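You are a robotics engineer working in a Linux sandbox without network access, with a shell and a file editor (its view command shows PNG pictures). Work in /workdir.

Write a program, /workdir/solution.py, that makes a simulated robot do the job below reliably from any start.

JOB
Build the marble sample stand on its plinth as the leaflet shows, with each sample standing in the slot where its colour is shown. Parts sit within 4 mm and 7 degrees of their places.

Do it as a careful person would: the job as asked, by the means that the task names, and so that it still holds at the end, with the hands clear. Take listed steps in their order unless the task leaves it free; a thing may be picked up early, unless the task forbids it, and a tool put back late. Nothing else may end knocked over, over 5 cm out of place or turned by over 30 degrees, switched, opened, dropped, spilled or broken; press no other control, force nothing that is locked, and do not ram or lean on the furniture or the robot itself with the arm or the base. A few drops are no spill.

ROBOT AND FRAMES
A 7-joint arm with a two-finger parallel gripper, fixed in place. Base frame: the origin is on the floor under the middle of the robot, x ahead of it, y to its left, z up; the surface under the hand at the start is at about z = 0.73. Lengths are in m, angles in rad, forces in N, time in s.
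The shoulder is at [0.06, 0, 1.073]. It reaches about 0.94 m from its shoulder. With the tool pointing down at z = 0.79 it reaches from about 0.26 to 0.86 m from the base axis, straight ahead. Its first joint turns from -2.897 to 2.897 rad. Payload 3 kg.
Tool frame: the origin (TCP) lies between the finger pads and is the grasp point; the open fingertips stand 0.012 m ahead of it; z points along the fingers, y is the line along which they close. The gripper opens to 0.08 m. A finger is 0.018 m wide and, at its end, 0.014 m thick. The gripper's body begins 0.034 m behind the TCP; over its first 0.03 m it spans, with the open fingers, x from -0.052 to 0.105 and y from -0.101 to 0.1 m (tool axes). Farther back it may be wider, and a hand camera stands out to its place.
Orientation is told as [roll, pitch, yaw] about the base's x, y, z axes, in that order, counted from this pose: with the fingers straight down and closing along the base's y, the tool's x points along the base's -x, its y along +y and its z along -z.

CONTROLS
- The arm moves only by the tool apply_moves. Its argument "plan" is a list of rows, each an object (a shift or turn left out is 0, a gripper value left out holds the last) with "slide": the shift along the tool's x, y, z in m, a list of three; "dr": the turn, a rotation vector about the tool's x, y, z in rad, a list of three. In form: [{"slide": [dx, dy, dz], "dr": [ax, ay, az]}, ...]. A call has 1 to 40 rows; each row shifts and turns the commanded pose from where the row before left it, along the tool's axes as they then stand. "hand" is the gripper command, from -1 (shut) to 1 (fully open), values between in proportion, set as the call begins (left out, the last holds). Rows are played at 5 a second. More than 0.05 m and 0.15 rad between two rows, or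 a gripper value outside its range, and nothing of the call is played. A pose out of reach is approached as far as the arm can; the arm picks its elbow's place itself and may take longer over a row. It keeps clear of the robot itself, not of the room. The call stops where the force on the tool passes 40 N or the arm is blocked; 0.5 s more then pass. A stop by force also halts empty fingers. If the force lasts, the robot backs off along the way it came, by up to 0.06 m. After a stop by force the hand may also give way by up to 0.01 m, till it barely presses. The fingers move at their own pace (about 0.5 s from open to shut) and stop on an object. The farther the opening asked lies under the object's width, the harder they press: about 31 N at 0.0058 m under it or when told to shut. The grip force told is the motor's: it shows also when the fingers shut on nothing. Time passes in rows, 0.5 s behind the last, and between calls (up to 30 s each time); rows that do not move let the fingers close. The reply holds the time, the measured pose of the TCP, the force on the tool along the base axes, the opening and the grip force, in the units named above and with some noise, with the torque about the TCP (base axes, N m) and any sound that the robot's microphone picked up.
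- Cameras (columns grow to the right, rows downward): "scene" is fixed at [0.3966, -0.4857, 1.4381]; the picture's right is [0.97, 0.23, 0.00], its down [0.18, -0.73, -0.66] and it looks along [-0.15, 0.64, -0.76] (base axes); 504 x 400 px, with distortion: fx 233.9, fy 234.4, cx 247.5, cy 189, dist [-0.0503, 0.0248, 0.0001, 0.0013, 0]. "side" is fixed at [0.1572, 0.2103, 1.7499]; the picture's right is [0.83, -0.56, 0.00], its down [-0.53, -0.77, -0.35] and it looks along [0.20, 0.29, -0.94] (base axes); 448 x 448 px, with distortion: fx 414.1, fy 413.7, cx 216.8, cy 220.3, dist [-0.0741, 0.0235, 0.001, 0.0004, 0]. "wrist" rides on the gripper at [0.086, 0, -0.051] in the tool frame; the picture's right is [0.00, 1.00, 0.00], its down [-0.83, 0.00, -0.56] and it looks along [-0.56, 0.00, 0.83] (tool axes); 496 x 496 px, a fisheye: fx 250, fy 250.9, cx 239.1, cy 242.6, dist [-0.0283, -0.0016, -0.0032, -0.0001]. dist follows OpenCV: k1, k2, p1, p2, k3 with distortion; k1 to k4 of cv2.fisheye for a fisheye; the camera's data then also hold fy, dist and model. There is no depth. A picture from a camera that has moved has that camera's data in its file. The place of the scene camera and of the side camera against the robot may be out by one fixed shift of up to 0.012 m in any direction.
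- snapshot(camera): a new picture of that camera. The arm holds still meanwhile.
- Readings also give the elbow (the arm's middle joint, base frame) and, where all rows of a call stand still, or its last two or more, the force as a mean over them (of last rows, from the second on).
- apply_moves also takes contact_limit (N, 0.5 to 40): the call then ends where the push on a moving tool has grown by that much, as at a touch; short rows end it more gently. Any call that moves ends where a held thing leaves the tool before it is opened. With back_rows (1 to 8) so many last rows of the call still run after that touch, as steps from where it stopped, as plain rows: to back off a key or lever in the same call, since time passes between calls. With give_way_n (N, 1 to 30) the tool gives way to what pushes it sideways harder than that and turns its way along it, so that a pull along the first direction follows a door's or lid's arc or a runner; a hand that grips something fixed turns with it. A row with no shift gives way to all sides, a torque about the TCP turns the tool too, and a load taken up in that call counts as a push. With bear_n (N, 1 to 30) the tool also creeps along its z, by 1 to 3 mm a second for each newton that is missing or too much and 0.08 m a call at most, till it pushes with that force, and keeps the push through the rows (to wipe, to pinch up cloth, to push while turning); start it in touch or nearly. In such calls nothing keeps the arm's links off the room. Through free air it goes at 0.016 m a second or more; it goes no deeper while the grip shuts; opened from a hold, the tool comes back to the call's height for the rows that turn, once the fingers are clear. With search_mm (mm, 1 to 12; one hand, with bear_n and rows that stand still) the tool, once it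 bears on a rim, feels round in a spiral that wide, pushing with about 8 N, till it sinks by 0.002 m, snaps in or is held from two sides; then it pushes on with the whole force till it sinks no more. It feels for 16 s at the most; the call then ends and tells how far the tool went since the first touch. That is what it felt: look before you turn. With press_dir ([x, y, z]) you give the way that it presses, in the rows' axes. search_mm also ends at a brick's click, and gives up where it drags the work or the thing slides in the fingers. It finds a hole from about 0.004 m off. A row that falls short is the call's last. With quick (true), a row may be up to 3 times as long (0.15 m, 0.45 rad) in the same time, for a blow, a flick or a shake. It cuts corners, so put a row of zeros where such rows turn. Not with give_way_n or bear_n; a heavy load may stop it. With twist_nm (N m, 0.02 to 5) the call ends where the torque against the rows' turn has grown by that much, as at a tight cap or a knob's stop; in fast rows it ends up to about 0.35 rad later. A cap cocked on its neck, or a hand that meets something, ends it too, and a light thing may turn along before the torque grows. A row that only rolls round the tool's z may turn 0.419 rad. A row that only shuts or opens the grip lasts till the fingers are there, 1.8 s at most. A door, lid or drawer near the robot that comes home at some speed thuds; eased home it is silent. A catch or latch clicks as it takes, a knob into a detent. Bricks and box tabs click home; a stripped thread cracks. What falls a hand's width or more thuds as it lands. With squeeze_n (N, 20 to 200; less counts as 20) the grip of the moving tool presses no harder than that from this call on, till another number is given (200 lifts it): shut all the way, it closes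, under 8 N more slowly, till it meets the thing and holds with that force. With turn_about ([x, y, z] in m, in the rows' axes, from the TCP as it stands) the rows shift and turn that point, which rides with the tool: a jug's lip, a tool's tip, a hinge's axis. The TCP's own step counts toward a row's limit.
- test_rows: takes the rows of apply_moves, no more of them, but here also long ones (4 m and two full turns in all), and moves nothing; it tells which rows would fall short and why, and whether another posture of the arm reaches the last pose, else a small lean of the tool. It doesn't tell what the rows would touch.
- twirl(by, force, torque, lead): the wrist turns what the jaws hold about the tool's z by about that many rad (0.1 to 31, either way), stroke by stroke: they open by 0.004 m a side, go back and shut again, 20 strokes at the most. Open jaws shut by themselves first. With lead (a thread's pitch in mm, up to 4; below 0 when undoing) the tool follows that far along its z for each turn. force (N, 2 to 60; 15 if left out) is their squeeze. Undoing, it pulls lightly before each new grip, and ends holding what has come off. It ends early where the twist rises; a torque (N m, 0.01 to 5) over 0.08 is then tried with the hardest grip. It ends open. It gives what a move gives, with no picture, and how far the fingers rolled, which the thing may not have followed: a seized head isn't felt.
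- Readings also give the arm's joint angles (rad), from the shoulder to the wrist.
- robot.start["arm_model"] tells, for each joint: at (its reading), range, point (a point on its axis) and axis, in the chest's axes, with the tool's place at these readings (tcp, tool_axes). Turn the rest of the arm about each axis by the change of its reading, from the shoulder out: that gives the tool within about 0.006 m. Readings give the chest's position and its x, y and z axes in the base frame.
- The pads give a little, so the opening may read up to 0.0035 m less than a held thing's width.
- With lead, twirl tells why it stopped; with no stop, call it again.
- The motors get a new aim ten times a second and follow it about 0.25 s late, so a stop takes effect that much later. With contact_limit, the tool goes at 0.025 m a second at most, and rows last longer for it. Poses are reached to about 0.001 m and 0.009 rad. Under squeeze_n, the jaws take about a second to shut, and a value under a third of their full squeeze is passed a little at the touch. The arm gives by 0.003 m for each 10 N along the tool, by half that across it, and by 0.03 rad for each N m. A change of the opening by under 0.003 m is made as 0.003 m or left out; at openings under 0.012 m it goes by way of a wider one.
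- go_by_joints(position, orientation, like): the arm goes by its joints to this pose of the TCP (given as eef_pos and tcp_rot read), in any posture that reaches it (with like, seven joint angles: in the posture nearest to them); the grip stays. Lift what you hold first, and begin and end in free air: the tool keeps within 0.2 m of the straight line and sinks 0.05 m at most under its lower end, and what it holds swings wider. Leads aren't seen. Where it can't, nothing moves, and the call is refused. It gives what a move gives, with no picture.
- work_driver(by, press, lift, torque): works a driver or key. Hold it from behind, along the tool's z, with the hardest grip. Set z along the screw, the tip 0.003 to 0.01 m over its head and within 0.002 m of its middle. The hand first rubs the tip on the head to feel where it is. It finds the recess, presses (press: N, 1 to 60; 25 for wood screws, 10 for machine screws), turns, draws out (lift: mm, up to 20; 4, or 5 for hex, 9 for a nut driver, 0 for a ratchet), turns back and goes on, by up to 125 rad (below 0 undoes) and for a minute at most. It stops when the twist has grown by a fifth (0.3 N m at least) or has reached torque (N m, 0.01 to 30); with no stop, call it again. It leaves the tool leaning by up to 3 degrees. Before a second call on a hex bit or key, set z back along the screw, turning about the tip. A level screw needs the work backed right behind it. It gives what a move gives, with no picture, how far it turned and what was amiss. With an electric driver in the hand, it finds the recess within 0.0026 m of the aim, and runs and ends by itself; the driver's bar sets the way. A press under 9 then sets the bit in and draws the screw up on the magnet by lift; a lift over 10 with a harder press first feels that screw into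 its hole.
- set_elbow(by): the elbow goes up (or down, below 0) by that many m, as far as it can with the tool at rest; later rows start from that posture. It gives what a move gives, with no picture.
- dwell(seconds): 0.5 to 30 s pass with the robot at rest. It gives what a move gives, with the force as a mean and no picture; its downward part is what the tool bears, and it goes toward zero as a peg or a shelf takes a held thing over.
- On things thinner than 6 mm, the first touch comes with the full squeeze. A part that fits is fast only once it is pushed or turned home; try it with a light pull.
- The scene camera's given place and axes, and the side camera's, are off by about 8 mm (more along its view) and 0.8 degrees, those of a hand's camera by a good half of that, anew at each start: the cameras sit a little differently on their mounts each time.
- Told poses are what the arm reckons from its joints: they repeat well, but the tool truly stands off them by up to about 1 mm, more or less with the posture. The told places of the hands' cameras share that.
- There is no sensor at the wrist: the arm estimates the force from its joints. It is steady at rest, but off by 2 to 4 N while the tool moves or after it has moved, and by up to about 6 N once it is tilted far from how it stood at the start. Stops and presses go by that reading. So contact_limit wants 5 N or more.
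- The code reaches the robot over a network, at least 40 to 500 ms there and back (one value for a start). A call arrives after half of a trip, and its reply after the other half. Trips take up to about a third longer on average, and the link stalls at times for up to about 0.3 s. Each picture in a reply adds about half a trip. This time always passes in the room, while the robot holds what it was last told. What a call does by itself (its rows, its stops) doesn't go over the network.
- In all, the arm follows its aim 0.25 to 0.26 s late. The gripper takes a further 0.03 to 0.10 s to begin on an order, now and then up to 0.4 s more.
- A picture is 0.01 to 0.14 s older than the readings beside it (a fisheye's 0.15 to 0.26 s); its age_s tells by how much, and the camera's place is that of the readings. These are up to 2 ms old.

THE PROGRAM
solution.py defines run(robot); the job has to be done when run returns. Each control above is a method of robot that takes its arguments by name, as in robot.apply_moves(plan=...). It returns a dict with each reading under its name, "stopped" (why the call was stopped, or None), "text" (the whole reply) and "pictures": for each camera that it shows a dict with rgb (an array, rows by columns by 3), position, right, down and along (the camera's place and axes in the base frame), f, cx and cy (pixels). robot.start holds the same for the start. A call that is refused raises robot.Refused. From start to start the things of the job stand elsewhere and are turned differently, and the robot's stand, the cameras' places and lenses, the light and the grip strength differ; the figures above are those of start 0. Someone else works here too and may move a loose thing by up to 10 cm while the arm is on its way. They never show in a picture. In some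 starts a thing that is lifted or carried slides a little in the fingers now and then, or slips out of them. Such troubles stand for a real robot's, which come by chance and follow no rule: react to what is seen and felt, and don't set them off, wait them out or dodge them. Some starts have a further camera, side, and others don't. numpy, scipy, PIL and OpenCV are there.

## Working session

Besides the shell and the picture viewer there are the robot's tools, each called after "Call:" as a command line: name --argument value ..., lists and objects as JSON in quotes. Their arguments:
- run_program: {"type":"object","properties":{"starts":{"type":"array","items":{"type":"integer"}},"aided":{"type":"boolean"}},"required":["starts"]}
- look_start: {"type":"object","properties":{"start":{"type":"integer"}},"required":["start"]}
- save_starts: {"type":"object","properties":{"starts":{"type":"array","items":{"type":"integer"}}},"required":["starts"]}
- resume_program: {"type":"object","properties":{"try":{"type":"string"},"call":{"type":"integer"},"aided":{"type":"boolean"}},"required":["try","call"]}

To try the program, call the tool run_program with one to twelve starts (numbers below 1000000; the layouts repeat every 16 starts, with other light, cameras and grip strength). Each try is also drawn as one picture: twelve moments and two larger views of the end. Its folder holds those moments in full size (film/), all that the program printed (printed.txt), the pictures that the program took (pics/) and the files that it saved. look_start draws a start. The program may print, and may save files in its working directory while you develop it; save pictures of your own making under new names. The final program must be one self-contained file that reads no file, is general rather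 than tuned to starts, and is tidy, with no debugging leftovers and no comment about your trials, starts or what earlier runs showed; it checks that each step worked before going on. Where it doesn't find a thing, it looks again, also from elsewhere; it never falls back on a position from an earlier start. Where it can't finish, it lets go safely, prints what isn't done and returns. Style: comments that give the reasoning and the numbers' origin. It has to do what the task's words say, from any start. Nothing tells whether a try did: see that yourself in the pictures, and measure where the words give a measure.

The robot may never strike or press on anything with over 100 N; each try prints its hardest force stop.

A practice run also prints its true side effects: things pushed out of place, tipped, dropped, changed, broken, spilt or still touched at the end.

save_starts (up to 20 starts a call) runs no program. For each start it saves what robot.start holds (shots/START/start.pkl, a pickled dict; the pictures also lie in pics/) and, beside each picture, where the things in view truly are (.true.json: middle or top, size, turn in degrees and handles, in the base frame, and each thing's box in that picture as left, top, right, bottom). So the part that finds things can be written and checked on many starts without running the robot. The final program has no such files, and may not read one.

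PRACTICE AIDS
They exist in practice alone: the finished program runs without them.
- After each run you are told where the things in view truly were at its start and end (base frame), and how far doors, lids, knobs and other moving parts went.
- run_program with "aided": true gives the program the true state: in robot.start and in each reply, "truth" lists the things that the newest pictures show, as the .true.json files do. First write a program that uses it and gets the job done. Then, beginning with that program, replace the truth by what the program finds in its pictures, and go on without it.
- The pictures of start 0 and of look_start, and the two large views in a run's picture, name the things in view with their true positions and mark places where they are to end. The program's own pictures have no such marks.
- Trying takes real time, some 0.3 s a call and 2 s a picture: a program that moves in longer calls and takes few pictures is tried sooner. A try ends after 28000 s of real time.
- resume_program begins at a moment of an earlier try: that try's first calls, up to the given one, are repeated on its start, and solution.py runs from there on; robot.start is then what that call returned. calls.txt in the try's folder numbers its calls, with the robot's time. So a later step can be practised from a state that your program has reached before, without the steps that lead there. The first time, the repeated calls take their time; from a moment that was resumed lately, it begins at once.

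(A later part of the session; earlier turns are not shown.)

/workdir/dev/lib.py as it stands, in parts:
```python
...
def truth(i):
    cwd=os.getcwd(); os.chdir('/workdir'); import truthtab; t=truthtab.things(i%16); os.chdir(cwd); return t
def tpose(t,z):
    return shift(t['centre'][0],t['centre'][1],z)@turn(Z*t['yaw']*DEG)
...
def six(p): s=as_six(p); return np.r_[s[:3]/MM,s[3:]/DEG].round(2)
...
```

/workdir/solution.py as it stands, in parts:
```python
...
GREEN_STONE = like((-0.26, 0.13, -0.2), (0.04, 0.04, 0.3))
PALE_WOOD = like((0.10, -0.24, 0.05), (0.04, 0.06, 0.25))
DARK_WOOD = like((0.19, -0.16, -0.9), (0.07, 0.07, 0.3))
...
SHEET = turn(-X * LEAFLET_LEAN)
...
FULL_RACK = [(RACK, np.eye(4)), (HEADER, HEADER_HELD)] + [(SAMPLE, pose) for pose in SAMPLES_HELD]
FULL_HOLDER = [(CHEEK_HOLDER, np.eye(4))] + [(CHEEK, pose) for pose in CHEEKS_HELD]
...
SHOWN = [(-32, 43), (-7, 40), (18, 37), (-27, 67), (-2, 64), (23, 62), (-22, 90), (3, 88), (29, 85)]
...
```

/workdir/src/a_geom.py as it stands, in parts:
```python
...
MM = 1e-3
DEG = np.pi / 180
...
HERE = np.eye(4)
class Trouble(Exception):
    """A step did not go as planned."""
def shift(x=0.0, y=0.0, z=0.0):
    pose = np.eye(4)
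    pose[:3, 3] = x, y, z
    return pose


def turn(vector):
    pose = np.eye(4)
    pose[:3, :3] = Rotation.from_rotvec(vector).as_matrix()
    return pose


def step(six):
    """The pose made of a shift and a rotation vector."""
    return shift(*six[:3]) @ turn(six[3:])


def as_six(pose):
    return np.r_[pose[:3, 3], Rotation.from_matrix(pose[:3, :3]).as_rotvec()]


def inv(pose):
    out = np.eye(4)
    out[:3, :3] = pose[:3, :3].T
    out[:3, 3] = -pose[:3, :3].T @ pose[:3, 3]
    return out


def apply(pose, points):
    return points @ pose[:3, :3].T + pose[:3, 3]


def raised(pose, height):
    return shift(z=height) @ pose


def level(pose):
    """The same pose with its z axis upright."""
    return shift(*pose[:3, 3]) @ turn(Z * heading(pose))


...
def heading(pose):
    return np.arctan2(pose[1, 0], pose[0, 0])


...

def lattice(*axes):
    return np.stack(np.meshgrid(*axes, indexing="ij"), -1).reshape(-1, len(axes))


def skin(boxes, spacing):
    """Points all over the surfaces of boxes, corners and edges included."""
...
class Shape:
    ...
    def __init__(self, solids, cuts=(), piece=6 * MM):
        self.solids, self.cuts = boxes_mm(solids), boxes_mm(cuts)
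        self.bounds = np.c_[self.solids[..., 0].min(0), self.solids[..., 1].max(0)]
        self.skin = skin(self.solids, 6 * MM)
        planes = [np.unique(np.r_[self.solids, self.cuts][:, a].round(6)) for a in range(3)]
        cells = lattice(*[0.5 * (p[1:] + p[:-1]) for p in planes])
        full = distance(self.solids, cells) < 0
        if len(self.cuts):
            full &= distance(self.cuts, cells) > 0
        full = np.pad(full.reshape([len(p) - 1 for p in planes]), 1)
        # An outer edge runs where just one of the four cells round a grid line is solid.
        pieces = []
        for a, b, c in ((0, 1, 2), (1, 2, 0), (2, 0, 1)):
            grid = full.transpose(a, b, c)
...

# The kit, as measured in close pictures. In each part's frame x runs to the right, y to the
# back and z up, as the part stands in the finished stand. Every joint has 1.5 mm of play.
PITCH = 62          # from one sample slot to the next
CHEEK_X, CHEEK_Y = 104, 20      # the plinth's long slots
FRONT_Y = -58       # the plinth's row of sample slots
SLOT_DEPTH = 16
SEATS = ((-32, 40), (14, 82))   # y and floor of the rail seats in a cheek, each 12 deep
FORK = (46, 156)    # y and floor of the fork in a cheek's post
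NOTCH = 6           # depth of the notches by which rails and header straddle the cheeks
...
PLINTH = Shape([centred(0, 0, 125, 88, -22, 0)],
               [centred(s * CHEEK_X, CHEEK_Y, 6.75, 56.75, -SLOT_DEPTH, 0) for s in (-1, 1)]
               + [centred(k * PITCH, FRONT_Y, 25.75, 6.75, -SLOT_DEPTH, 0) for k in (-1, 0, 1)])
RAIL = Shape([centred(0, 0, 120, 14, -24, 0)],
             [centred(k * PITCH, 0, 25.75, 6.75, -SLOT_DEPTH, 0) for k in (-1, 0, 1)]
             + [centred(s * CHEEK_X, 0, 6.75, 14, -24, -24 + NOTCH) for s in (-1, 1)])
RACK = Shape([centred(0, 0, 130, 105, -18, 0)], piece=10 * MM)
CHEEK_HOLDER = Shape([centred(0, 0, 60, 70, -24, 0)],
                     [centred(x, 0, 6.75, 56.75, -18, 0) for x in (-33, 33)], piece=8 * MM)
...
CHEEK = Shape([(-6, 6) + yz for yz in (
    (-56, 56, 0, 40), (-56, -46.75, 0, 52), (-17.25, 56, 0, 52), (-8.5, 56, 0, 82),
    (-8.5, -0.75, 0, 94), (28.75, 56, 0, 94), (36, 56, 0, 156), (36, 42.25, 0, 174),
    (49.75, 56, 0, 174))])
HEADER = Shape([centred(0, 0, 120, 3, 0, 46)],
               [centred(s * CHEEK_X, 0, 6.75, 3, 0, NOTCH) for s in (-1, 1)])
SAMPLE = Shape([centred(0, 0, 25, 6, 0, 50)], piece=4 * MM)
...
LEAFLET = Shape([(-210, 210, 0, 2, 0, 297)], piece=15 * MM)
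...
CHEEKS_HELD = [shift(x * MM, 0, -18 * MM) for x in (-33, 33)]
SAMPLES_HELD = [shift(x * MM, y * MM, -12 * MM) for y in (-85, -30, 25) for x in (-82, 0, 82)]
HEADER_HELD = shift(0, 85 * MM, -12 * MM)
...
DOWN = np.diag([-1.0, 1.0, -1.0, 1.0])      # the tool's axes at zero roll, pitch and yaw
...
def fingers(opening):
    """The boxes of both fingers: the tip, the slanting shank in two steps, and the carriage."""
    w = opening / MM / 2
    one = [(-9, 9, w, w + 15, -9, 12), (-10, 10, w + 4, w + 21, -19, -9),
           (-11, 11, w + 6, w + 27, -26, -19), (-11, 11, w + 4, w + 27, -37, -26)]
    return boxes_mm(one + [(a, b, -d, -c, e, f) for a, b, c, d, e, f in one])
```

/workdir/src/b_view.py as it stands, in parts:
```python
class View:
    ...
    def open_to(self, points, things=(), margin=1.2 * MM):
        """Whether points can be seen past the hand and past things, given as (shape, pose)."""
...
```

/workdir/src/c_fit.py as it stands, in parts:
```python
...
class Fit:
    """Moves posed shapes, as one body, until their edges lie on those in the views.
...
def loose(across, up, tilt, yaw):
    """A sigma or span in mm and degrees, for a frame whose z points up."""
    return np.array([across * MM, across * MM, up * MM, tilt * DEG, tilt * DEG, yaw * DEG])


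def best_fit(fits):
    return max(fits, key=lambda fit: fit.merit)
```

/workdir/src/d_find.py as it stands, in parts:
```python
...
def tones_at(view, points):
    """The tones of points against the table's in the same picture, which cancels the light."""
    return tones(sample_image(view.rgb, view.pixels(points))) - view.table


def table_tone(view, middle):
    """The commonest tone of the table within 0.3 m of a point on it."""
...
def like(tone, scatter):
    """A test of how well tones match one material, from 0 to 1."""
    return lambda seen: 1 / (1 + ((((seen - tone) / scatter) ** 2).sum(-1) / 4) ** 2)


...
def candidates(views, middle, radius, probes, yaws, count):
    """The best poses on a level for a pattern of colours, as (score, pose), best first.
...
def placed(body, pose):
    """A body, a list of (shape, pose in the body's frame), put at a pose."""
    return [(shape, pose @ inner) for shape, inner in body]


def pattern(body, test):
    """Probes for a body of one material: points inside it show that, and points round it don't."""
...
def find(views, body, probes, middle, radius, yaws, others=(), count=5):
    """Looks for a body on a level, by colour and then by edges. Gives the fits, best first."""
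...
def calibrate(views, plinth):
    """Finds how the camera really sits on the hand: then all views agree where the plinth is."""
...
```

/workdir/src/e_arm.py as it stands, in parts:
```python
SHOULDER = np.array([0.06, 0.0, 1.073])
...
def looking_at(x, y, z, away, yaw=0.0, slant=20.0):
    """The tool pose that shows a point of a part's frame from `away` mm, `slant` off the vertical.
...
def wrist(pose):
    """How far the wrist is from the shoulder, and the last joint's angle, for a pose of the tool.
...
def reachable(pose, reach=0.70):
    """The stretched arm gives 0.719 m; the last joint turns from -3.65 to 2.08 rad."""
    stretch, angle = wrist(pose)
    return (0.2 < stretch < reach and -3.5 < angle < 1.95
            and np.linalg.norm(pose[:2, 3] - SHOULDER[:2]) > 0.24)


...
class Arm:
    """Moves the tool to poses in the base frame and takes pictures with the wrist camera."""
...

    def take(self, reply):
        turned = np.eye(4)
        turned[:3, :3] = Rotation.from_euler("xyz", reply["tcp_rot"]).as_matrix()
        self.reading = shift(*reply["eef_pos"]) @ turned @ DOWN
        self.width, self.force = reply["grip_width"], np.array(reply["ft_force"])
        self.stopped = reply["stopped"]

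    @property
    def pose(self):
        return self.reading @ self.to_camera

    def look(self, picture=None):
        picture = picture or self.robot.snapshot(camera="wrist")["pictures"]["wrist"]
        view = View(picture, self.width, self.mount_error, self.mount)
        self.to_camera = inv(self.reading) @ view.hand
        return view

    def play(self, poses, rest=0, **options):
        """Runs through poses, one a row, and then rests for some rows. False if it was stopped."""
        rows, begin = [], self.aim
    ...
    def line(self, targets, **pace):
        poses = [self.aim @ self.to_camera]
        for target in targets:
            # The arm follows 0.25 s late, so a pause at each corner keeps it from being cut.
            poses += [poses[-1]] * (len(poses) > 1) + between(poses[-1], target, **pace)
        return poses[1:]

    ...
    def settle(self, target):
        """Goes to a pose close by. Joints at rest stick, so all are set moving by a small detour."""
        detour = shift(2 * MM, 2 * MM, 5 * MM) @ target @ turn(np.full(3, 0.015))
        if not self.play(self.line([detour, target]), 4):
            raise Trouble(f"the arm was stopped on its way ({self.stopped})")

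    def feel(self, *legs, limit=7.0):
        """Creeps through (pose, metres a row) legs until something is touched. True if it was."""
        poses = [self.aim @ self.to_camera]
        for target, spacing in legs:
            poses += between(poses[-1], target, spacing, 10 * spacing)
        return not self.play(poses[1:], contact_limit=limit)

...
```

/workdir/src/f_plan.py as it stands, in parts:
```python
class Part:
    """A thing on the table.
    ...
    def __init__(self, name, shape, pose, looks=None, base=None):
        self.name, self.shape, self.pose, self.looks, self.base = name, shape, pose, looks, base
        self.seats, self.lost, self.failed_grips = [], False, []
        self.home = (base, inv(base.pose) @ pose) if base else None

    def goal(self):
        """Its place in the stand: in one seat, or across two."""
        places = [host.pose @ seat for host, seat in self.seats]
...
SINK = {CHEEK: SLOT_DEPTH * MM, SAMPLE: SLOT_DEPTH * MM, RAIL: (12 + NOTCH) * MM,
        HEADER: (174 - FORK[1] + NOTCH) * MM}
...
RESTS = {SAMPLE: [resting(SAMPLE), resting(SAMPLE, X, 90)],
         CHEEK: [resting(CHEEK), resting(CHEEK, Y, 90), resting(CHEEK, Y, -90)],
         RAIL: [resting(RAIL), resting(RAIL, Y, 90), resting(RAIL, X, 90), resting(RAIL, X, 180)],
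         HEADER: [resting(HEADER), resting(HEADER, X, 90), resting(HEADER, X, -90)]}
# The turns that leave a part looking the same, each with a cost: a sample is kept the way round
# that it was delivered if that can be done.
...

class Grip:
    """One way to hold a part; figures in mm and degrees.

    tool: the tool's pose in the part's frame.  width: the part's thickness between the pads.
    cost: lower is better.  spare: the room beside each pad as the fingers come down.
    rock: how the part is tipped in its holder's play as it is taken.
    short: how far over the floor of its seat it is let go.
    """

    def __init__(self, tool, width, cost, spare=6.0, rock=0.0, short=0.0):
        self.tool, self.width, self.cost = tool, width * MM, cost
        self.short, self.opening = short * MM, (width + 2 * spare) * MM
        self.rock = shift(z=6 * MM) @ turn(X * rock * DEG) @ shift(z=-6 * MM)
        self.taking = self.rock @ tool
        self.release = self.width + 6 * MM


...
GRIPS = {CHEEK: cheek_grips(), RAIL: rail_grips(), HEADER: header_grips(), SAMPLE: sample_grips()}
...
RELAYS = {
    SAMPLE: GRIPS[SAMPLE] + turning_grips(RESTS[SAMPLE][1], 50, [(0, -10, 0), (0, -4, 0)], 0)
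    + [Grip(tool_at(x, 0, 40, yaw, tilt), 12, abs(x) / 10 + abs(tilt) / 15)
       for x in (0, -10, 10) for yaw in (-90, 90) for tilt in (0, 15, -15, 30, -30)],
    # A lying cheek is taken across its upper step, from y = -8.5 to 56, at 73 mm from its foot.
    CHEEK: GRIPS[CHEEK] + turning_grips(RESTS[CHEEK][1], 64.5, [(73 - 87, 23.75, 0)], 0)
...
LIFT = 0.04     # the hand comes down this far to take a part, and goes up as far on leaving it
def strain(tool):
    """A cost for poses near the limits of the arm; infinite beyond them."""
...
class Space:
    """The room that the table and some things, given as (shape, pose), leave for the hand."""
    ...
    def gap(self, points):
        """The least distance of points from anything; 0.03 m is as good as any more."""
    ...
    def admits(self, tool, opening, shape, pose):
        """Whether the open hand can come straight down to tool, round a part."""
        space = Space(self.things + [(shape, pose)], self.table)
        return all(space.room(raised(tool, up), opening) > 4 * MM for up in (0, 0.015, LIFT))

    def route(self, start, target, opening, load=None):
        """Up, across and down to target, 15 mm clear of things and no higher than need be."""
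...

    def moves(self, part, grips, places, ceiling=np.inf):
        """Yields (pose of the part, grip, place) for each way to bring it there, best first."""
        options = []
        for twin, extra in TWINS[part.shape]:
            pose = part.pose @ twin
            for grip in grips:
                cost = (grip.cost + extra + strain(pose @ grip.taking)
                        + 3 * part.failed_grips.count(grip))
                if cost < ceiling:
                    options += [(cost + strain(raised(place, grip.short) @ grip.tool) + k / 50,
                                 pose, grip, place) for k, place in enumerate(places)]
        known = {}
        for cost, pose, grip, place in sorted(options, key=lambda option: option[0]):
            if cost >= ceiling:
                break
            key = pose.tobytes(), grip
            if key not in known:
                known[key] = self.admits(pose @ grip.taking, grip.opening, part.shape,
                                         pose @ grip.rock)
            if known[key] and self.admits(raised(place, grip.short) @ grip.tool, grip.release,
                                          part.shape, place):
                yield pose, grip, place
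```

```bash
cd /workdir && python - <<'E'
p='src/f_plan.py';s=open(p).read()
a=s.index('# The turns that leave a part looking');b=s.index('class Grip:')
s=s[:a]+'''# The turns that leave a part looking the same.
TWINS = {CHEEK: [HERE], HEADER: [HERE], RAIL: [HERE, turn(Z * np.pi)],
         SAMPLE: [shift(z=25 * MM) @ turn(Z * np.pi * flip) @ turn(Y * np.pi / 2 * quarter)
                  @ shift(z=-25 * MM) for flip in range(2) for quarter in range(4)]}


'''+s[b:]
s=s.replace('''        self.home = (base, inv(base.pose) @ pose) if base else None
''','''        self.home = (base, inv(base.pose) @ pose) if base else None
        # What comes in a holder is kept the way round that it stands there, unless it falls.
        self.twins = [HERE] if base else TWINS.get(shape)
''')
s=s.replace('def moves(self, part, grips, places, ceiling=np.inf):','def moves(self, part, grips, places):')
s=s.replace('''        for twin, extra in TWINS[part.shape]:
            pose = part.pose @ twin
            for grip in grips:
                cost = (grip.cost + extra + strain(pose @ grip.taking)
                        + 3 * part.failed_grips.count(grip))
                if cost < ceiling:
''','''        for twin in part.twins:
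            pose = part.pose @ twin
            for grip in grips:
                cost = grip.cost + strain(pose @ grip.taking) + 3 * part.failed_grips.count(grip)
                if cost < np.inf:
''')
s=s.replace('if cost >= ceiling:','if cost == np.inf:')
open(p,'w').write(s)
E
rm src/g_job.py
cat > src/g_bench.py <<'E'


# Views in the plinth's frame, as arguments of looking_at. The first three show the whole bench;
# the next five ring the plinth for the calibration; the rest are for what has not been found.
OVERVIEWS = [(0, 0, 0, 440, 0, 28), (-280, 30, 0, 440, 10, 28), (280, -40, 0, 440, -20, 28)]
RING = [(0, 0, 0, 300, -75, 15), (0, 0, 0, 280, -30, 40), (0, -60, 0, 260, 0, 8),
        (0, 0, 0, 280, 30, 40), (0, 0, 0, 300, 75, 15)]
FURTHER = [(300, 60, 0, 380, 10, 35), (250, -150, 0, 380, -50, 10), (0, 120, 0, 400, 0, 40),
           (-330, 0, 0, 380, 40, 25), (-150, -150, 0, 400, 0, 10)]


class Bench:
    """What stands on the table: finds it all, and keeps track of it."""

    def __init__(self, arm):
        self.arm, self.table = arm, 0.73
        self.plinth, self.things, self.parts = None, [], []

    def standing(self, *but):
        return posed(thing for thing in self.things if not thing.lost and thing not in but)

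    def space(self, *but):
        return Space(self.standing(*but), self.table)

    def group(self, base):
        return [base] + [thing for thing in self.things if thing.base is base]

    def look(self, picture=None):
        view = self.arm.look(picture)
        ahead = view.camera[:3, 3] + 0.2 * view.camera[:3, 2]
        view.table = table_tone(view, np.r_[ahead[:2], self.table])
        return view

    def look_from(self, spots, frame):
        """Takes pictures from over all that the kit holds: its tallest part stands 0.18 m high."""
        views = []
        for pose in (frame @ looking_at(*spot) for spot in spots):
            if reachable(pose):
                self.arm.go(pose, rest=3)
                views.append(self.look())
        return views

    def find_plinth(self, picture):
        """Finds the plinth roughly: from where the hand starts, or else from both sides of that."""
        start, body = self.arm.pose, [(PLINTH, HERE)]
        probes = pattern(body, GREEN_STONE)
        for swing in (0, 25, -25, 50, -50):
            if swing:
                self.arm.go(turn(Z * swing * DEG) @ raised(start, 0.08), rest=3)
            view = self.look(None if swing else picture)
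            middle = np.r_[self.arm.pose[:2, 3], self.table + 22 * MM]
            # Only the slots tell its front from its back.
            fits = [Fit([view], placed(body, pose), pose, loose(20, 8, 0.01, 5),
                        span=loose(20, 0, 0, 6))
                    for _, guess in candidates([view], middle, 0.6, probes, all_round(180, 6), 2)
                    for pose in (guess, guess @ turn(Z * np.pi))]
            note("plinth", [round(fit.support, 2) for fit in fits])
            best = max(fits, key=lambda fit: fit.support, default=None)
            if best and best.support > 0.75:
                return raised(level(best.pose), middle[2] - best.pose[2, 3])
        raise Trouble("the plinth was not found")

    def find_kit(self, views):
        """The rack, the cheeks' holder, the leaflet and both rails."""
        def fits(name, body, probes, height, yaws, need, count=1):
            middle = np.r_[self.plinth.pose[:2, 3], self.table + height * MM]
            poses = []
            for fit in find(views, body, probes, middle, 0.65, yaws + heading(self.plinth.pose)):
                note("kit", name, fit.score, fit.support, fit.merit, six(fit.pose))
                taken = Space([(body[0][0], pose) for pose in poses], 0)
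                if fit.merit > need and taken.gap(apply(fit.pose, body[0][0].skin)) > -2 * MM:
                    poses.append(fit.pose)
            if len(poses) < count:
                raise Trouble(f"the {name} was not found")
            return poses[:count]

        # Rack, holder and leaflet are set out for whoever faces the plinth.
        facing = all_round(124, 4) - 60 * DEG
        rail = [(RAIL, HERE)]
        return (fits("rack", FULL_RACK, RACK_PATTERN, 18, facing, 0.45)
                + fits("cheeks' holder", FULL_HOLDER, pattern(FULL_HOLDER[1:], DARK_WOOD), 24,
                       facing, 0.45)
                + fits("leaflet", [(LEAFLET, SHEET)], LEAFLET_PATTERN, 3, facing, 0.55)
                + fits("rail", rail, pattern(rail, PALE_WOOD), 24, all_round(180, 4), 0.6, 2))

    def survey(self, picture):
        rough = self.find_plinth(picture)
        views = self.look_from(OVERVIEWS, rough)
        self.arm.mount_error, pose = calibrate(views + self.look_from(RING, rough), rough)
        for view in views:
            view.camera = view.told @ self.arm.mount_error
        self.table = pose[2, 3] - 22 * MM
        self.plinth = Part("plinth", PLINTH, pose, GREEN_STONE)
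        try:
            self.list_parts(views, *self.find_kit(views))
        except Trouble as trouble:
            print(f"Looking again, since {trouble}.")
            views = self.look_from(FURTHER + OVERVIEWS, pose)
            self.list_parts(views, *self.find_kit(views))

    def list_parts(self, views, rack, holder, leaflet, *rails):
        """Reads the leaflet's colours, and lists the parts in the order of the leaflet's steps."""
        rack, holder = Part("rack", RACK, rack), Part("cheeks' holder", CHEEK_HOLDER, holder)
        leaflet = Part("leaflet", LEAFLET, leaflet @ SHEET)
        shown = [colour_at(views, apply(leaflet.pose, SWATCH + (x * MM, 0, z * MM)))
                 for x, z in SHOWN]
        found = [colour_at(views, apply(rack.pose @ inner, SAMPLE_TOP)) for inner in SAMPLES_HELD]
        order, margin = match_colours(shown, found)
        note("colours", order, margin)
        # The likest two of nine well-told colours differ by 0.15 on this scale.
        if margin < 0.04:
            raise Trouble("the samples' colours could not be told apart")

        cheeks, parts = [], []
        for name, side, inner in zip(("left cheek", "right cheek"), (-1, 1), CHEEKS_HELD):
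            cheeks.append(Part(name, CHEEK, holder.pose @ inner, DARK_WOOD, holder))
            cheeks[-1].seats = [(self.plinth, shift(side * CHEEK_X * MM, CHEEK_Y * MM,
                                                    -SLOT_DEPTH * MM))]
        # The rails go in before the header, which would stand in the hand's way.
        for name, pose, (y, floor) in zip(("front rail", "back rail"), rails, SEATS):
            parts.append(Part(name, RAIL, pose, PALE_WOOD))
            parts[-1].seats = [(cheek, shift(0, y * MM, (floor - NOTCH + 24) * MM))
                               for cheek in cheeks]
        parts.append(Part("header", HEADER, rack.pose @ HEADER_HELD, GREEN_PAINT, rack))
        parts[-1].seats = [(cheek, shift(0, FORK[0] * MM, (FORK[1] - NOTCH) * MM))
                           for cheek in cheeks]
        # The outer samples of a row go first, while there is room for a finger on both sides.
        rows = (("front", self.plinth, FRONT_Y), ("middle", parts[0], 0), ("back", parts[1], 0))
        for row, (name, host, y) in enumerate(rows):
            for column, side in ((0, "left"), (2, "right"), (1, "centre")):
                k = order[3 * row + column]
                parts.append(Part(f"{side} sample of the {name} row", SAMPLE,
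                                  rack.pose @ SAMPLES_HELD[k], like(found[k], (0.08, 0.08, 0.3)),
                                  rack))
                parts[-1].seats = [(host, shift((column - 1) * PITCH * MM, y * MM,
                                                -SLOT_DEPTH * MM))]
        self.parts = cheeks + parts
        self.things = [self.plinth, rack, holder, leaflet] + self.parts

    def follow(self, view, base, held=()):
        """Refits a base and all that stands in it as one body. False if it isn't where it was.

        This also takes out the arm's own error of about 1 mm, which changes with its posture.
        """
        group = self.group(base)
        fit = Fit([view], posed(group), base.pose, loose(2, 1.5, 0.3, 0.7),
                  self.standing(*group) + list(held), loose(2.5, 1.5, 0, 0))
        note("follow", base.name, fit.six / loose(1, 1, 1, 1), fit.support, fit.merit, round(fit.count))
        if fit.merit < 0.4:
            return False
        for thing in group:
            thing.pose = fit.move @ thing.pose
        return True

    def relocate(self, view, base, held=()):
        """Looks for a base that has been moved, with all that stands in it."""
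        group, frame = self.group(base), level(base.pose)
        body = [(thing.shape, inv(frame) @ thing.pose) for thing in group]
        probes = [probe for thing, member in zip(group, body) if thing.looks
                  for probe in pattern([member], thing.looks)]
        yaws = heading(frame) + all_round(124, 4) - 60 * DEG
        fits = find([view], body, probes, frame[:3, 3], 0.15, yaws, held) if probes else []
        note("relocate", base.name, [(round(fit.merit, 2), six(fit.move)) for fit in fits[:2]])
        if fits and fits[0].merit > 0.5:
            for thing in group:
                thing.pose = fits[0].move @ thing.pose

    def refit(self, view, part, pose, sigma, span=None, held=()):
        fit = Fit([view], [(part.shape, pose)], pose, sigma, self.standing(part) + list(held), span)
        note("refit", part.name, fit.six / loose(1, 1, 1, 1), fit.support, fit.merit, round(fit.count))
        return fit

    def colour_shows(self, view, part, pose):
        """How well the part's colour shows where it would be at pose, from 0 to 1."""
        points = apply(pose, part.shape.core)
        points = points[view.open_to(points, self.standing(part))]
        return part.looks(tones_at(view, points)).mean() if len(points) > 4 else 0

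    def spot(self, view, part):
        """Looks for a lost part in its seat, in its holder and lying about. True if it shows."""
        options = [(Fit([view], [(part.shape, part.goal())], part.goal(), loose(1, 20, 4, 1),
                        self.standing(), start=(0, 0, up * MM, 0, 0, 0)), self.plinth)
                   for up in range(0, 20, 3)]
        if part.home:
            holder, inner = part.home
            options.append((self.refit(view, part, holder.pose @ inner, loose(1, 1, 1, 1)), holder))
        middle = np.r_[part.pose[:2, 3], self.table]
        for rest in RESTS[part.shape]:
            body = [(part.shape, rest)]
            for fit in find([view], body, pattern(body, part.looks), middle, 0.3,
                            all_round(360 if part.shape is CHEEK else 180, 6), self.standing(), 3):
                if self.space().gap(apply(fit.pose @ rest, part.shape.core)) > 0:
                    options.append((fit, None))
        best = 0.3
        for fit, base in options:
            pose = fit.move @ fit.parts[0][1]
            colour = self.colour_shows(view, part, pose)
            note("spot", part.name, base and base.name, fit.merit, colour, six(pose)) if fit.merit * colour > 0.15 else None
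            if fit.merit > 0.5 and fit.merit * colour > best:
                best, found = fit.merit * colour, (pose, base)
        if best > 0.3:
            part.pose, part.base = found
            part.lost = False
            if part.base is None:
                part.twins = TWINS[part.shape]
        return not part.lost

    def free_places(self, part, rest):
        """Places for a part on the table in front of the plinth, 30 mm clear of all else."""
        frame = raised(level(self.plinth.pose), self.table - self.plinth.pose[2, 3])
        space = self.space(part)
        places = [frame @ shift(x * MM, y * MM) @ turn(Z * yaw * DEG) @ rest
                  for y in (-170, -220) for x in (0, -100, 100, -200, 200)
                  for yaw in (0, 45, -45, 90, -90, 180)]
        return [place for place in places
                if space.gap(apply(place, part.shape.skin) + 0.0 * Z, False) >= 0.03]

    def plan(self, part):
        """The grip for a part, and a place on the table for it if it can't go straight in."""
        space = self.space(part)
        for part.pose, grip, _ in space.moves(part, GRIPS[part.shape], [part.goal()]):
            return grip, None
        for rest in RESTS[part.shape][:2]:
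            places = self.free_places(part, rest)
            for part.pose, grip, place in space.moves(part, RELAYS[part.shape], places):
                return grip, place
        raise Trouble("there is no room to grip it")
E
cat > src/h_job.py <<'E'


def in_plane(shift_x, shift_z, degrees):
    """A slide between the pads (mm), with a turn about the line along which they close."""
    return np.array([shift_x * MM, 0, shift_z * MM, 0, degrees * DEG, 0])


class Hold:
    """A part in the fingers. `pose` is where it was last seen in the tool frame."""

    # The pads centre a part and square it up. In their plane it is where it stood, which is
    # known better in height than along the table.
    SQUARED = np.array([0, 0.3 * MM, 0, 0.3 * DEG, 0, 0.3 * DEG])
    FIRM = SQUARED + in_plane(0.6, 0.4, 0.4)
    SLID = SQUARED + in_plane(15, 15, 15)
    SLIDES = [in_plane(x, z, degrees) for x in (0, -6, 6) for z in (0, 6, 12, -6)
              for degrees in (0, -5, 5, -10, 10)]

    def __init__(self, part, grip, hand):
        self.part, self.grip = part, grip
        x, _, z, _, about_y, _ = as_six(inv(hand) @ part.pose @ grip.taking)
        self.pose = self.taken = shift(x, 0, z) @ turn(Y * about_y) @ inv(grip.tool)
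        self.level = turn(Y * np.arctan2(-hand[2, 0], -hand[2, 2]))
        self.merit = 0.7

    def posed(self, view):
        return [(self.part.shape, view.hand @ self.pose)]

    def fit(self, view, others, sigma, span=None, start=(0,) * 6):
        return Fit([view], [(self.part.shape, view.hand @ self.taken)], view.hand @ self.level,
                   sigma, others, span, start)

    def measure(self, view, others):
        """Sees where the part is in the fingers. It may have slid, or been turned by a rim."""
        near = self.fit(view, others, self.FIRM)
        far = self.fit(view, others, self.SLID, in_plane(3, 3, 3))
        if max(near.merit, far.merit) < self.merit - 0.12:
            far = best_fit(self.fit(view, others, self.SLID, in_plane(3, 3, 3), start)
                           for start in self.SLIDES)
        note("hold", near.six / loose(1, 1, 1, 1), near.support, near.merit, round(near.count), "far", far.six[[0, 2, 4]] / [MM, MM, DEG], far.merit)
        if far.merit > near.merit + 0.06:
            self.taken = inv(view.hand) @ far.move @ view.hand @ self.taken
            near = self.fit(view, others, self.FIRM)
        if near.merit < 0.35:
            raise Trouble("it doesn't show in the fingers")
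        self.pose, self.merit = inv(view.hand) @ near.move @ view.hand @ self.taken, near.merit


class Job:
    """Takes the parts one by one and puts them in, checking each step."""

    # After a part has met a rim, it is aimed to one side and the other (mm); the play is 1.5 mm.
    DODGES = (0, 0.6, -0.6, 1.2, -1.2, 0, 1.8, -1.8)

    def __init__(self, robot):
        self.arm = Arm(robot)
        self.bench = Bench(self.arm)
        self.hold, self.centred = None, False

    def travel(self, target, opening=None):
        """Goes to target clear of things, and sets the fingers on the way if an opening is given."""
        load = apply(self.hold.pose, self.hold.part.shape.skin) if self.hold else None
        way = self.bench.space().route(self.arm.pose, target, opening or self.arm.width, load)
        if opening and abs(opening - self.arm.width) > 2 * MM:
            if len(way) > 1:
                self.arm.go(way.pop(0), rest=0)
            self.arm.open(opening)
        self.arm.go(*way, rest=3)

    def views_of(self, point):
        """Yields pictures of a place on the table from several sides, then of the whole bench."""
        bearing = np.arctan2(*(point[1::-1] - SHOULDER[1::-1]))
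        frame = shift(*point[:2], self.bench.table) @ turn(Z * (bearing - np.pi / 2))
        poses = [frame @ looking_at(0, 0, 0, 340, yaw, slant)
                 for yaw, slant in ((0, 25), (70, 15), (-70, 15), (0, 40))]
        for pose in poses + [self.bench.plinth.pose @ looking_at(*spot) for spot in OVERVIEWS]:
            if reachable(pose):
                self.travel(pose, None if self.hold else 0.08)
                yield self.bench.look()

    def seek(self, part):
        """Looks for a part that isn't where it should be, and for its holder."""
        for view in self.views_of(part.pose[:3, 3]):
            if part.base and not self.bench.follow(view, part.base):
                self.bench.relocate(view, part.base)
            if self.bench.spot(view, part):
                return
        raise Trouble("it can't be found")

    def take(self, part, grip):
        bench, arm = self.bench, self.arm
        self.travel(raised(part.pose @ grip.taking, LIFT), grip.opening)
        view = bench.look()
        # In a holder the part has only its play; seen with the holder, it is placed much better.
        if part.base and bench.follow(view, part.base):
            fit = bench.refit(view, part, part.pose, loose(0.4, 0.2, 0.2, 0.4))
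        else:
            fit = bench.refit(view, part, part.pose, loose(3, 1, 0.2, 2), loose(4, 0, 0, 3))
        note("colour", bench.colour_shows(view, part, fit.pose))
        if fit.merit < (0.65 if part.shape is RAIL else 0.35):
            raise Trouble("it is not where it was")
        part.pose = fit.pose
        tool = part.pose @ grip.taking
        if arm.feel((raised(tool, LIFT - 5 * MM), 2 * MM), (tool, 5 * MM), limit=10):
            raise Trouble("the hand met something on its way down")
        arm.play([tool], 2)
        note("at grip", six(inv(tool) @ arm.pose))
        hold = Hold(part, grip, arm.pose)
        arm.open(0)
        note("closed", arm.width * 1000, arm.force)
        # The pads give a little, so the opening may read up to 3.5 mm under the part's width.
        if not -4 * MM < arm.width - grip.width < 1.5 * MM:
            raise Trouble("the fingers did not close on it")
        self.hold, part.lost, part.base = hold, True, None
        # Out along its slot, which holds it by 18 mm at most.
        out = (part.pose @ grip.rock @ inv(part.pose))[:3, 2]
        if arm.feel((shift(*0.022 * out) @ tool, 3 * MM), limit=20):
            raise Trouble("it does not come up")
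        arm.go(raised(tool, 0.05), rest=1)
        view = bench.look()
        if not self.centred:
            self.centre_on(view)
        self.check_hold(view)

    def centre_on(self, view):
        """Learns from the first part held where the middle of the fingers is, across the picture."""
        fit = self.hold.fit(view, self.bench.standing(), Hold.FIRM + np.r_[3 * MM * Y, 0, 0, 0],
                            np.r_[3 * MM * Y, 0, 0, 0])
        note("centre", fit.six / loose(1, 1, 1, 1), fit.merit)
        if fit.merit > 0.6:
            aside = shift(y=fit.six[1])
            self.arm.mount, self.centred = inv(aside) @ self.arm.mount, True
            self.arm.to_camera, view.hand = self.arm.to_camera @ aside, view.hand @ aside

    def holding(self):
        return self.hold and self.arm.width > self.hold.grip.width - 4 * MM

    def check_hold(self, view):
        if not self.holding():
            raise Trouble("it has slipped out")
        self.hold.measure(view, self.bench.standing())

    def sight(self, hosts=False):
        """Sees the held part and the stand in one picture. Gives the part's pose."""
        bench, view = self.bench, self.bench.look()
        self.check_hold(view)
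        held = self.hold.posed(view)
        if not bench.follow(view, bench.plinth, held):
            return None
        # The parts that will carry it may have shifted in their own play.
        for host, _ in self.hold.part.seats * hosts:
            if host.base:
                fit = bench.refit(view, host, host.pose, loose(0.4, 0.2, 0.2, 0.3), held=held)
                if fit.merit > 0.55:
                    host.pose = fit.pose
        return held[0][1]

    def come_over(self, part):
        """Brings the held part over its seat, and finds the stand again if that has been moved."""
        for _ in range(2):
            self.travel(raised(part.goal(), SINK[part.shape] + 0.02) @ inv(self.hold.pose))
            if self.sight(hosts=True) is not None:
                return
            view = next(self.views_of(self.bench.plinth.pose[:3, 3]))
            self.bench.relocate(view, self.bench.plinth, self.hold.posed(view))
        raise Trouble("the stand is not where it was")

    def line_up(self, part, dodge):
        """Holds the part 3 mm over its seat's rim, and gives its height over the floor."""
        hover = dodge + (SINK[part.shape] + 3 * MM) * Z
        # The arm lands within about 0.3 mm, so a closer landing is waited for a few times only.
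        for allowed in (0.35, 0.4, 0.45, 0.5, 0.6, 0.75, 1.0):
            self.arm.settle(part.goal() @ shift(*hover) @ inv(self.hold.pose))
            pose = self.sight()
            if pose is not None:
                misses = part.misses(pose) - hover
                note("off", misses.mean(0) * 1000, np.abs(misses[:, :2]).max(0) * 1000)
                if np.abs(misses[:, :2]).max() < allowed * MM:
                    return hover[2] + misses[:, 2].mean()
        raise Trouble("it can't be lined up with its seat")

    def put_in(self, part):
        arm, short, sink = self.arm, self.hold.grip.short, SINK[part.shape]
        self.come_over(part)
        stops = [0, 0]
        for attempt in range(len(self.DODGES)):
            height = self.line_up(part, np.array([self.DODGES[n] for n in stops] + [0]) * MM)
            # Aimed 2 mm past the floor, it is pressed home with 7 N at most.
            arm.feel((raised(arm.target, (short or -2 * MM) - height), 1.2 * MM), limit=7 + attempt)
            # A part that rests on a rim by one end turns in the fingers and is hardly felt.
            pose = self.sight()
            heights = part.misses(arm.pose @ self.hold.pose if pose is None else pose)[:, 2]
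            note("down", bool(arm.stopped), heights * 1000, stops, arm.force)
            if heights.max() < short + 2.5 * MM:
                break
            # Stopped low down, a rail or the header has missed the cheeks with its notches.
            stops[int(len(part.seats) == 1 or heights.max() > (NOTCH + 4) * MM)] += 1
            arm.go(raised(arm.pose, sink + 5 * MM - heights.min()), spacing=5 * MM)
        else:
            raise Trouble("it does not go in")
        self.release(part.goal())
        view = self.bench.look()
        self.bench.follow(view, self.bench.plinth)
        fit = self.bench.refit(view, part, part.goal(), loose(0.8, 3, 1, 0.7), loose(0, 6, 0, 0))
        note("colour", self.bench.colour_shows(view, part, fit.pose), part.misses(fit.pose)[:, 2] * 1000)
        if fit.merit < 0.35 or not seated(part, fit.pose):
            raise Trouble("it has not stayed in its seat")
        part.pose, part.base, part.lost = fit.pose, self.bench.plinth, False

    def release(self, place):
        """Opens the fingers by 3 mm a side and draws them straight up."""
        hold, self.hold = self.hold, None
        hold.part.pose = place
        self.arm.open(hold.grip.release)
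        self.arm.go(raised(self.arm.pose, LIFT + 5 * MM), spacing=0.015)

    def set_down(self, place):
        """Stands the held part on the table."""
        part = self.hold.part
        self.travel(raised(place, 0.025) @ inv(self.hold.pose))
        self.check_hold(self.bench.look())
        tool = place @ inv(self.hold.pose)
        self.arm.feel((raised(tool, 6 * MM), 3 * MM), (raised(tool, -2 * MM), 1.2 * MM), limit=8)
        left = self.arm.pose[2, 3] - tool[2, 3]
        note("set down", left * 1000, bool(self.arm.stopped))
        if left > 5 * MM:
            self.arm.go(raised(tool, 0.04), spacing=0.01)
            raise Trouble("something lies where it was to be put down")
        self.release(place)
        part.lost = False

    def let_go(self):
        """Frees the hand after a trouble: what it still holds is put down on the table."""
        arm = self.arm
        if self.holding():
            part, grip = self.hold.part, self.hold.grip
            space = self.bench.space()
            places = [place for rest in RESTS[part.shape]
                      for place in self.bench.free_places(part, rest)
                      if strain(place @ inv(self.hold.pose)) < 2
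                      and space.admits(place @ inv(self.hold.pose), grip.release, part.shape, place)]
            if places:
                self.travel(raised(places[0], 0.04) @ inv(self.hold.pose))
            arm.feel((raised(arm.pose, self.bench.table - arm.pose[2, 3]), 2 * MM), limit=8)
            self.release(arm.pose @ self.hold.pose)
        elif self.hold:
            self.hold.part.pose, self.hold = arm.pose @ self.hold.pose, None
        else:
            arm.open(arm.width + 6 * MM)
            arm.go(raised(arm.pose, LIFT), spacing=0.015)

    def build(self, part):
        """Brings one part into the stand, whatever has become of it."""
        for _ in range(7):
            grip = None
            try:
                if part.lost:
                    self.seek(part)
                if part.base is self.bench.plinth and seated(part, part.pose):
                    return
                grip, place = self.bench.plan(part)
                note("grip", part.name, grip.cost, six(grip.tool @ DOWN), six(grip.rock)[3], grip.short * 1000, np.array(wrist(part.pose @ grip.taking)), place is not None)
                self.take(part, grip)
                if place is None:
                    self.put_in(part)
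                    return
                self.set_down(place)
            except Trouble as trouble:
                print(f"The {part.name}: {trouble}.")
                note("TROUBLE", part.name, trouble, self.arm.stopped, self.arm.width * 1000)
                part.failed_grips.append(grip)
                part.lost = True
                self.let_go()
        raise Trouble(f"the {part.name} could not be put in")


def seated(part, pose):
    """Whether a part sits in its place, with some of the 4 mm allowed to spare."""
    return np.linalg.norm(part.misses(pose), axis=1).max() < 3.2 * MM


def run(robot):
    job = Job(robot)
    job.bench.survey(robot.start["pictures"]["wrist"])
    for part in job.bench.parts:
        job.build(part)
    job.travel(job.bench.plinth.pose @ looking_at(0, 0, 60, 330, 0, 45), 0.08)
    job.bench.look()
E
python - <<'E'
p='/workdir/src/a_geom.py';s=open(p).read()
s=s.replace('''def lattice(*axes):''','''def all_round(degrees, spacing):
    return np.arange(0, degrees, spacing) * DEG


def lattice(*axes):''')
s=s.replace('''        self.skin = skin(self.solids, 6 * MM)
''','''        self.skin = skin(self.solids, 6 * MM)
        self.core = skin(self.solids + np.array([2 * MM, -2 * MM]), 8 * MM)
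''')
open(p,'w').write(s)
p='/workdir/src/e_arm.py';s=open(p).read()
s=s.replace('''    def look(self, picture=None):''','''    @property
    def target(self):
        return self.aim @ self.to_camera

    def look(self, picture=None):''')
s=s.replace('poses = [self.aim @ self.to_camera]','poses = [self.target]')
open(p,'w').write(s)
p='/workdir/src/g_bench.py';s=open(p).read()
s=s.replace('''        space = self.space(part)
        places = [frame''','''        space = Space(self.standing(part), 0)
        places = [frame''')
s=s.replace('''        return [place for place in places
                if space.gap(apply(place, part.shape.skin) + 0.0 * Z, False) >= 0.03]''','''        return [place for place in places if space.gap(apply(place, part.shape.skin)) >= 0.03]''')
open(p,'w').write(s)
E
cat > dev/plan_test.py <<'E'
# plans all grips and routes on the 16 layouts from the truth, with no robot
exec(open('/workdir/dev/lib.py').read())
import time
LEAF={3:(.442,.784,-47),0:(.366,.822,-35),15:(.364,.868,-44),8:(.573,.706,-53),9:(.781,.279,-87.6)}
PL={15:(.423,.564,-45),1:(.648,-.1,-90),3:(.529,.458,-45),7:(.4875,.4935,-45),13:(.648,-.1,-90),14:(.529,.458,-45)}
class FakeArm:
    width=.08
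    def go(s,*t,**k): s.pose=t[-1]; s.way.append(len(t))
    def open(s,w): s.width=w
def world(i):
    global colour_at,match_colours
    T=truth(i);g=lambda n:[t for t in T if t['name']==n]
    j=Job.__new__(Job);j.hold=None;j.arm=FakeArm();j.arm.way=[];b=j.bench=Bench(j.arm)
    P=tpose(g('stand plinth')[0],.752) if g('stand plinth') else shift(*PL[i][:2],.752)@turn(Z*PL[i][2]*DEG)
    b.plinth=Part('plinth',PLINTH,P)
    rack=tpose(g('header sign')[0],.736)@inv(HEADER_HELD)
    cs=sorted(g('stepped cheek'),key=lambda t:-t['centre'][1]);holder=tpose(cs[0],.736)@inv(CHEEKS_HELD[0])
    leaf=shift(*LEAF[i][:2],.733)@turn(Z*LEAF[i][2]*DEG) if i in LEAF else shift(5,5,0)
    old=colour_at,match_colours
    colour_at=lambda *a:np.zeros(3);match_colours=lambda *a:([4,8,6,7,2,1,5,0,3],1)
    b.list_parts([],rack,holder,leaf,*[tpose(t,.754) for t in g('slotted rail')])
    colour_at,match_colours=old
    j.arm.pose=P@looking_at(0,0,0,300,75,15)
    return j
def carry(j,p,out):
    b=j.bench
    for k in range(4):
        g,place=b.plan(p);tool=p.pose@g.taking
        out.append('%s(%s t%d r%d %.3f%s)'%(p.name[:4] if p.shape is not SAMPLE else 's',','.join('%d'%round(x*1000) for x in g.tool[:3,3]),round(np.degrees(np.arccos(-tool[2,2]))),round(six(g.rock)[3]),wrist(tool)[0],'' if place is None else ' RELAY'))
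        j.travel(raised(tool,.04),g.opening);j.hold=Hold(p,g,tool);p.lost=True;p.base=None;j.arm.pose=raised(tool,.05);j.arm.width=g.width
        end=p.goal() if place is None else place
        j.travel(raised(end,SINK[p.shape]+.02 if place is None else .025)@g.tool)
        j.hold=None;p.pose=end;p.lost=False;j.arm.pose=raised(end@g.tool,.045+g.short);j.arm.width=g.release
        if place is None: p.base=b.plinth;return
    raise Trouble('relays without end')
if __name__=='__main__':
  note=lambda *a:None
  for i in map(int,sys.argv[1:]):
    j=world(i);out=[];t=time.time()
    for p in j.bench.parts:
        try: carry(j,p,out)
        except Trouble as e: out.append('!!'+p.name+str(e));j.hold=None;p.pose=p.goal();p.lost=False
    print(i,round(time.time()-t),' '.join(out))
E
(python dev/plan_test.py 0 1 2 3 4 5 6 7 > /tmp/p1.txt 2>&1 & python dev/plan_test.py 8 9 10 11 12 13 14 15 > /tmp/p2.txt 2>&1; wait); cat /tmp/p1.txt /tmp/p2.txt
```

```text
/workdir/dev/plan_test.py:29: RuntimeWarning: invalid value encountered in arccos
  out.append('%s(%s t%d r%d %.3f%s)'%(p.name[:4] if p.shape is not SAMPLE else 's',','.join('%d'%round(x*1000) for x in g.tool[:3,3]),round(np.degrees(np.arccos(-tool[2,2]))),round(six(g.rock)[3]),wrist(tool)[0],'' if place is None else ' RELAY'))
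0 6 left(0,2,70 t30 r0 0.612) righ(0,2,70 t30 r0 0.618) fron(0,0,-8 t0 r0 0.388) back(0,0,-8 t0 r0 0.551) head(45,0,36 t15 r3 0.672) s(0,0,43 t10 r0 0.635) s(0,3,56 t25 r0 0.706) s(0,3,54 t10 r0 0.615) s(0,0,43 t10 r0 0.671) s(0,0,43 t10 r0 0.601) s(0,3,54 t10 r0 0.538) s(0,0,45 t30 r0 0.542) s(0,0,45 t30 r0 0.669) s(0,3,54 t10 r0 0.667)
Traceback (most recent call last):
  File "/workdir/dev/plan_test.py", line 41, in <module>
    try: carry(j,p,out)
         ~~~~~^^^^^^^^^
  File "/workdir/dev/plan_test.py", line 29, in carry
    out.append('%s(%s t%d r%d %.3f%s)'%(p.name[:4] if p.shape is not SAMPLE else 's',','.join('%d'%round(x*1000) for x in g.tool[:3,3]),round(np.degrees(np.arccos(-tool[2,2]))),round(six(g.rock)[3]),wrist(tool)[0],'' if place is None else ' RELAY'))
                                                                                                                                        ~~~~~^^^^^^^^^^^^^^^^^^^^^^^^^^^^^^^^^^^
ValueError: cannot convert float NaN to integer
/workdir/dev/plan_test.py:29: RuntimeWarning: invalid value encountered in arccos
  out.append('%s(%s t%d r%d %.3f%s)'%(p.name[:4] if p.shape is not SAMPLE else 's',','.join('%d'%round(x*1000) for x in g.tool[:3,3]),round(np.degrees(np.arccos(-tool[2,2]))),round(six(g.rock)[3]),wrist(tool)[0],'' if place is None else ' RELAY'))
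8 5 left(0,2,70 t35 r0 0.670) righ(0,2,70 t40 r0 0.685) fron(0,0,-8 t0 r0 0.511) back(0,0,-8 t0 r0 0.645) head(25,0,36 t0 r0 0.666) s(0,0,43 t10 r0 0.539) s(0,0,43 t10 r0 0.624) s(0,3,54 t10 r0 0.562) s(0,0,43 t10 r0 0.588) s(0,0,43 t10 r0 0.490) s(0,3,54 t10 r0 0.459) s(0,0,45 t30 r0 0.468) s(0,0,45 t30 r0 0.537) s(0,3,54 t10 r0 0.532)
9 6 left(0,2,70 t30 r0 0.606) righ(0,2,70 t30 r0 0.623) fron(0,0,-8 t0 r0 0.364) back(0,0,-8 t0 r0 0.552) head(45,0,36 t0 r0 0.627) s(0,0,43 t10 r0 0.510) s(0,0,43 t10 r0 0.597) s(0,3,54 t10 r0 0.529) s(0,0,43 t10 r0 0.558) s(0,0,43 t10 r0 0.463) s(0,3,54 t10 r0 0.427) s(0,0,45 t30 r0 0.438) s(0,0,45 t30 r0 0.513) s(0,3,54 t10 r0 0.507)
Traceback (most recent call last):
  File "/workdir/dev/plan_test.py", line 41, in <module>
    try: carry(j,p,out)
         ~~~~~^^^^^^^^^
  File "/workdir/dev/plan_test.py", line 29, in carry
    out.append('%s(%s t%d r%d %.3f%s)'%(p.name[:4] if p.shape is not SAMPLE else 's',','.join('%d'%round(x*1000) for x in g.tool[:3,3]),round(np.degrees(np.arccos(-tool[2,2]))),round(six(g.rock)[3]),wrist(tool)[0],'' if place is None else ' RELAY'))
                                                                                                                                        ~~~~~^^^^^^^^^^^^^^^^^^^^^^^^^^^^^^^^^^^
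ValueError: cannot convert float NaN to integer
```

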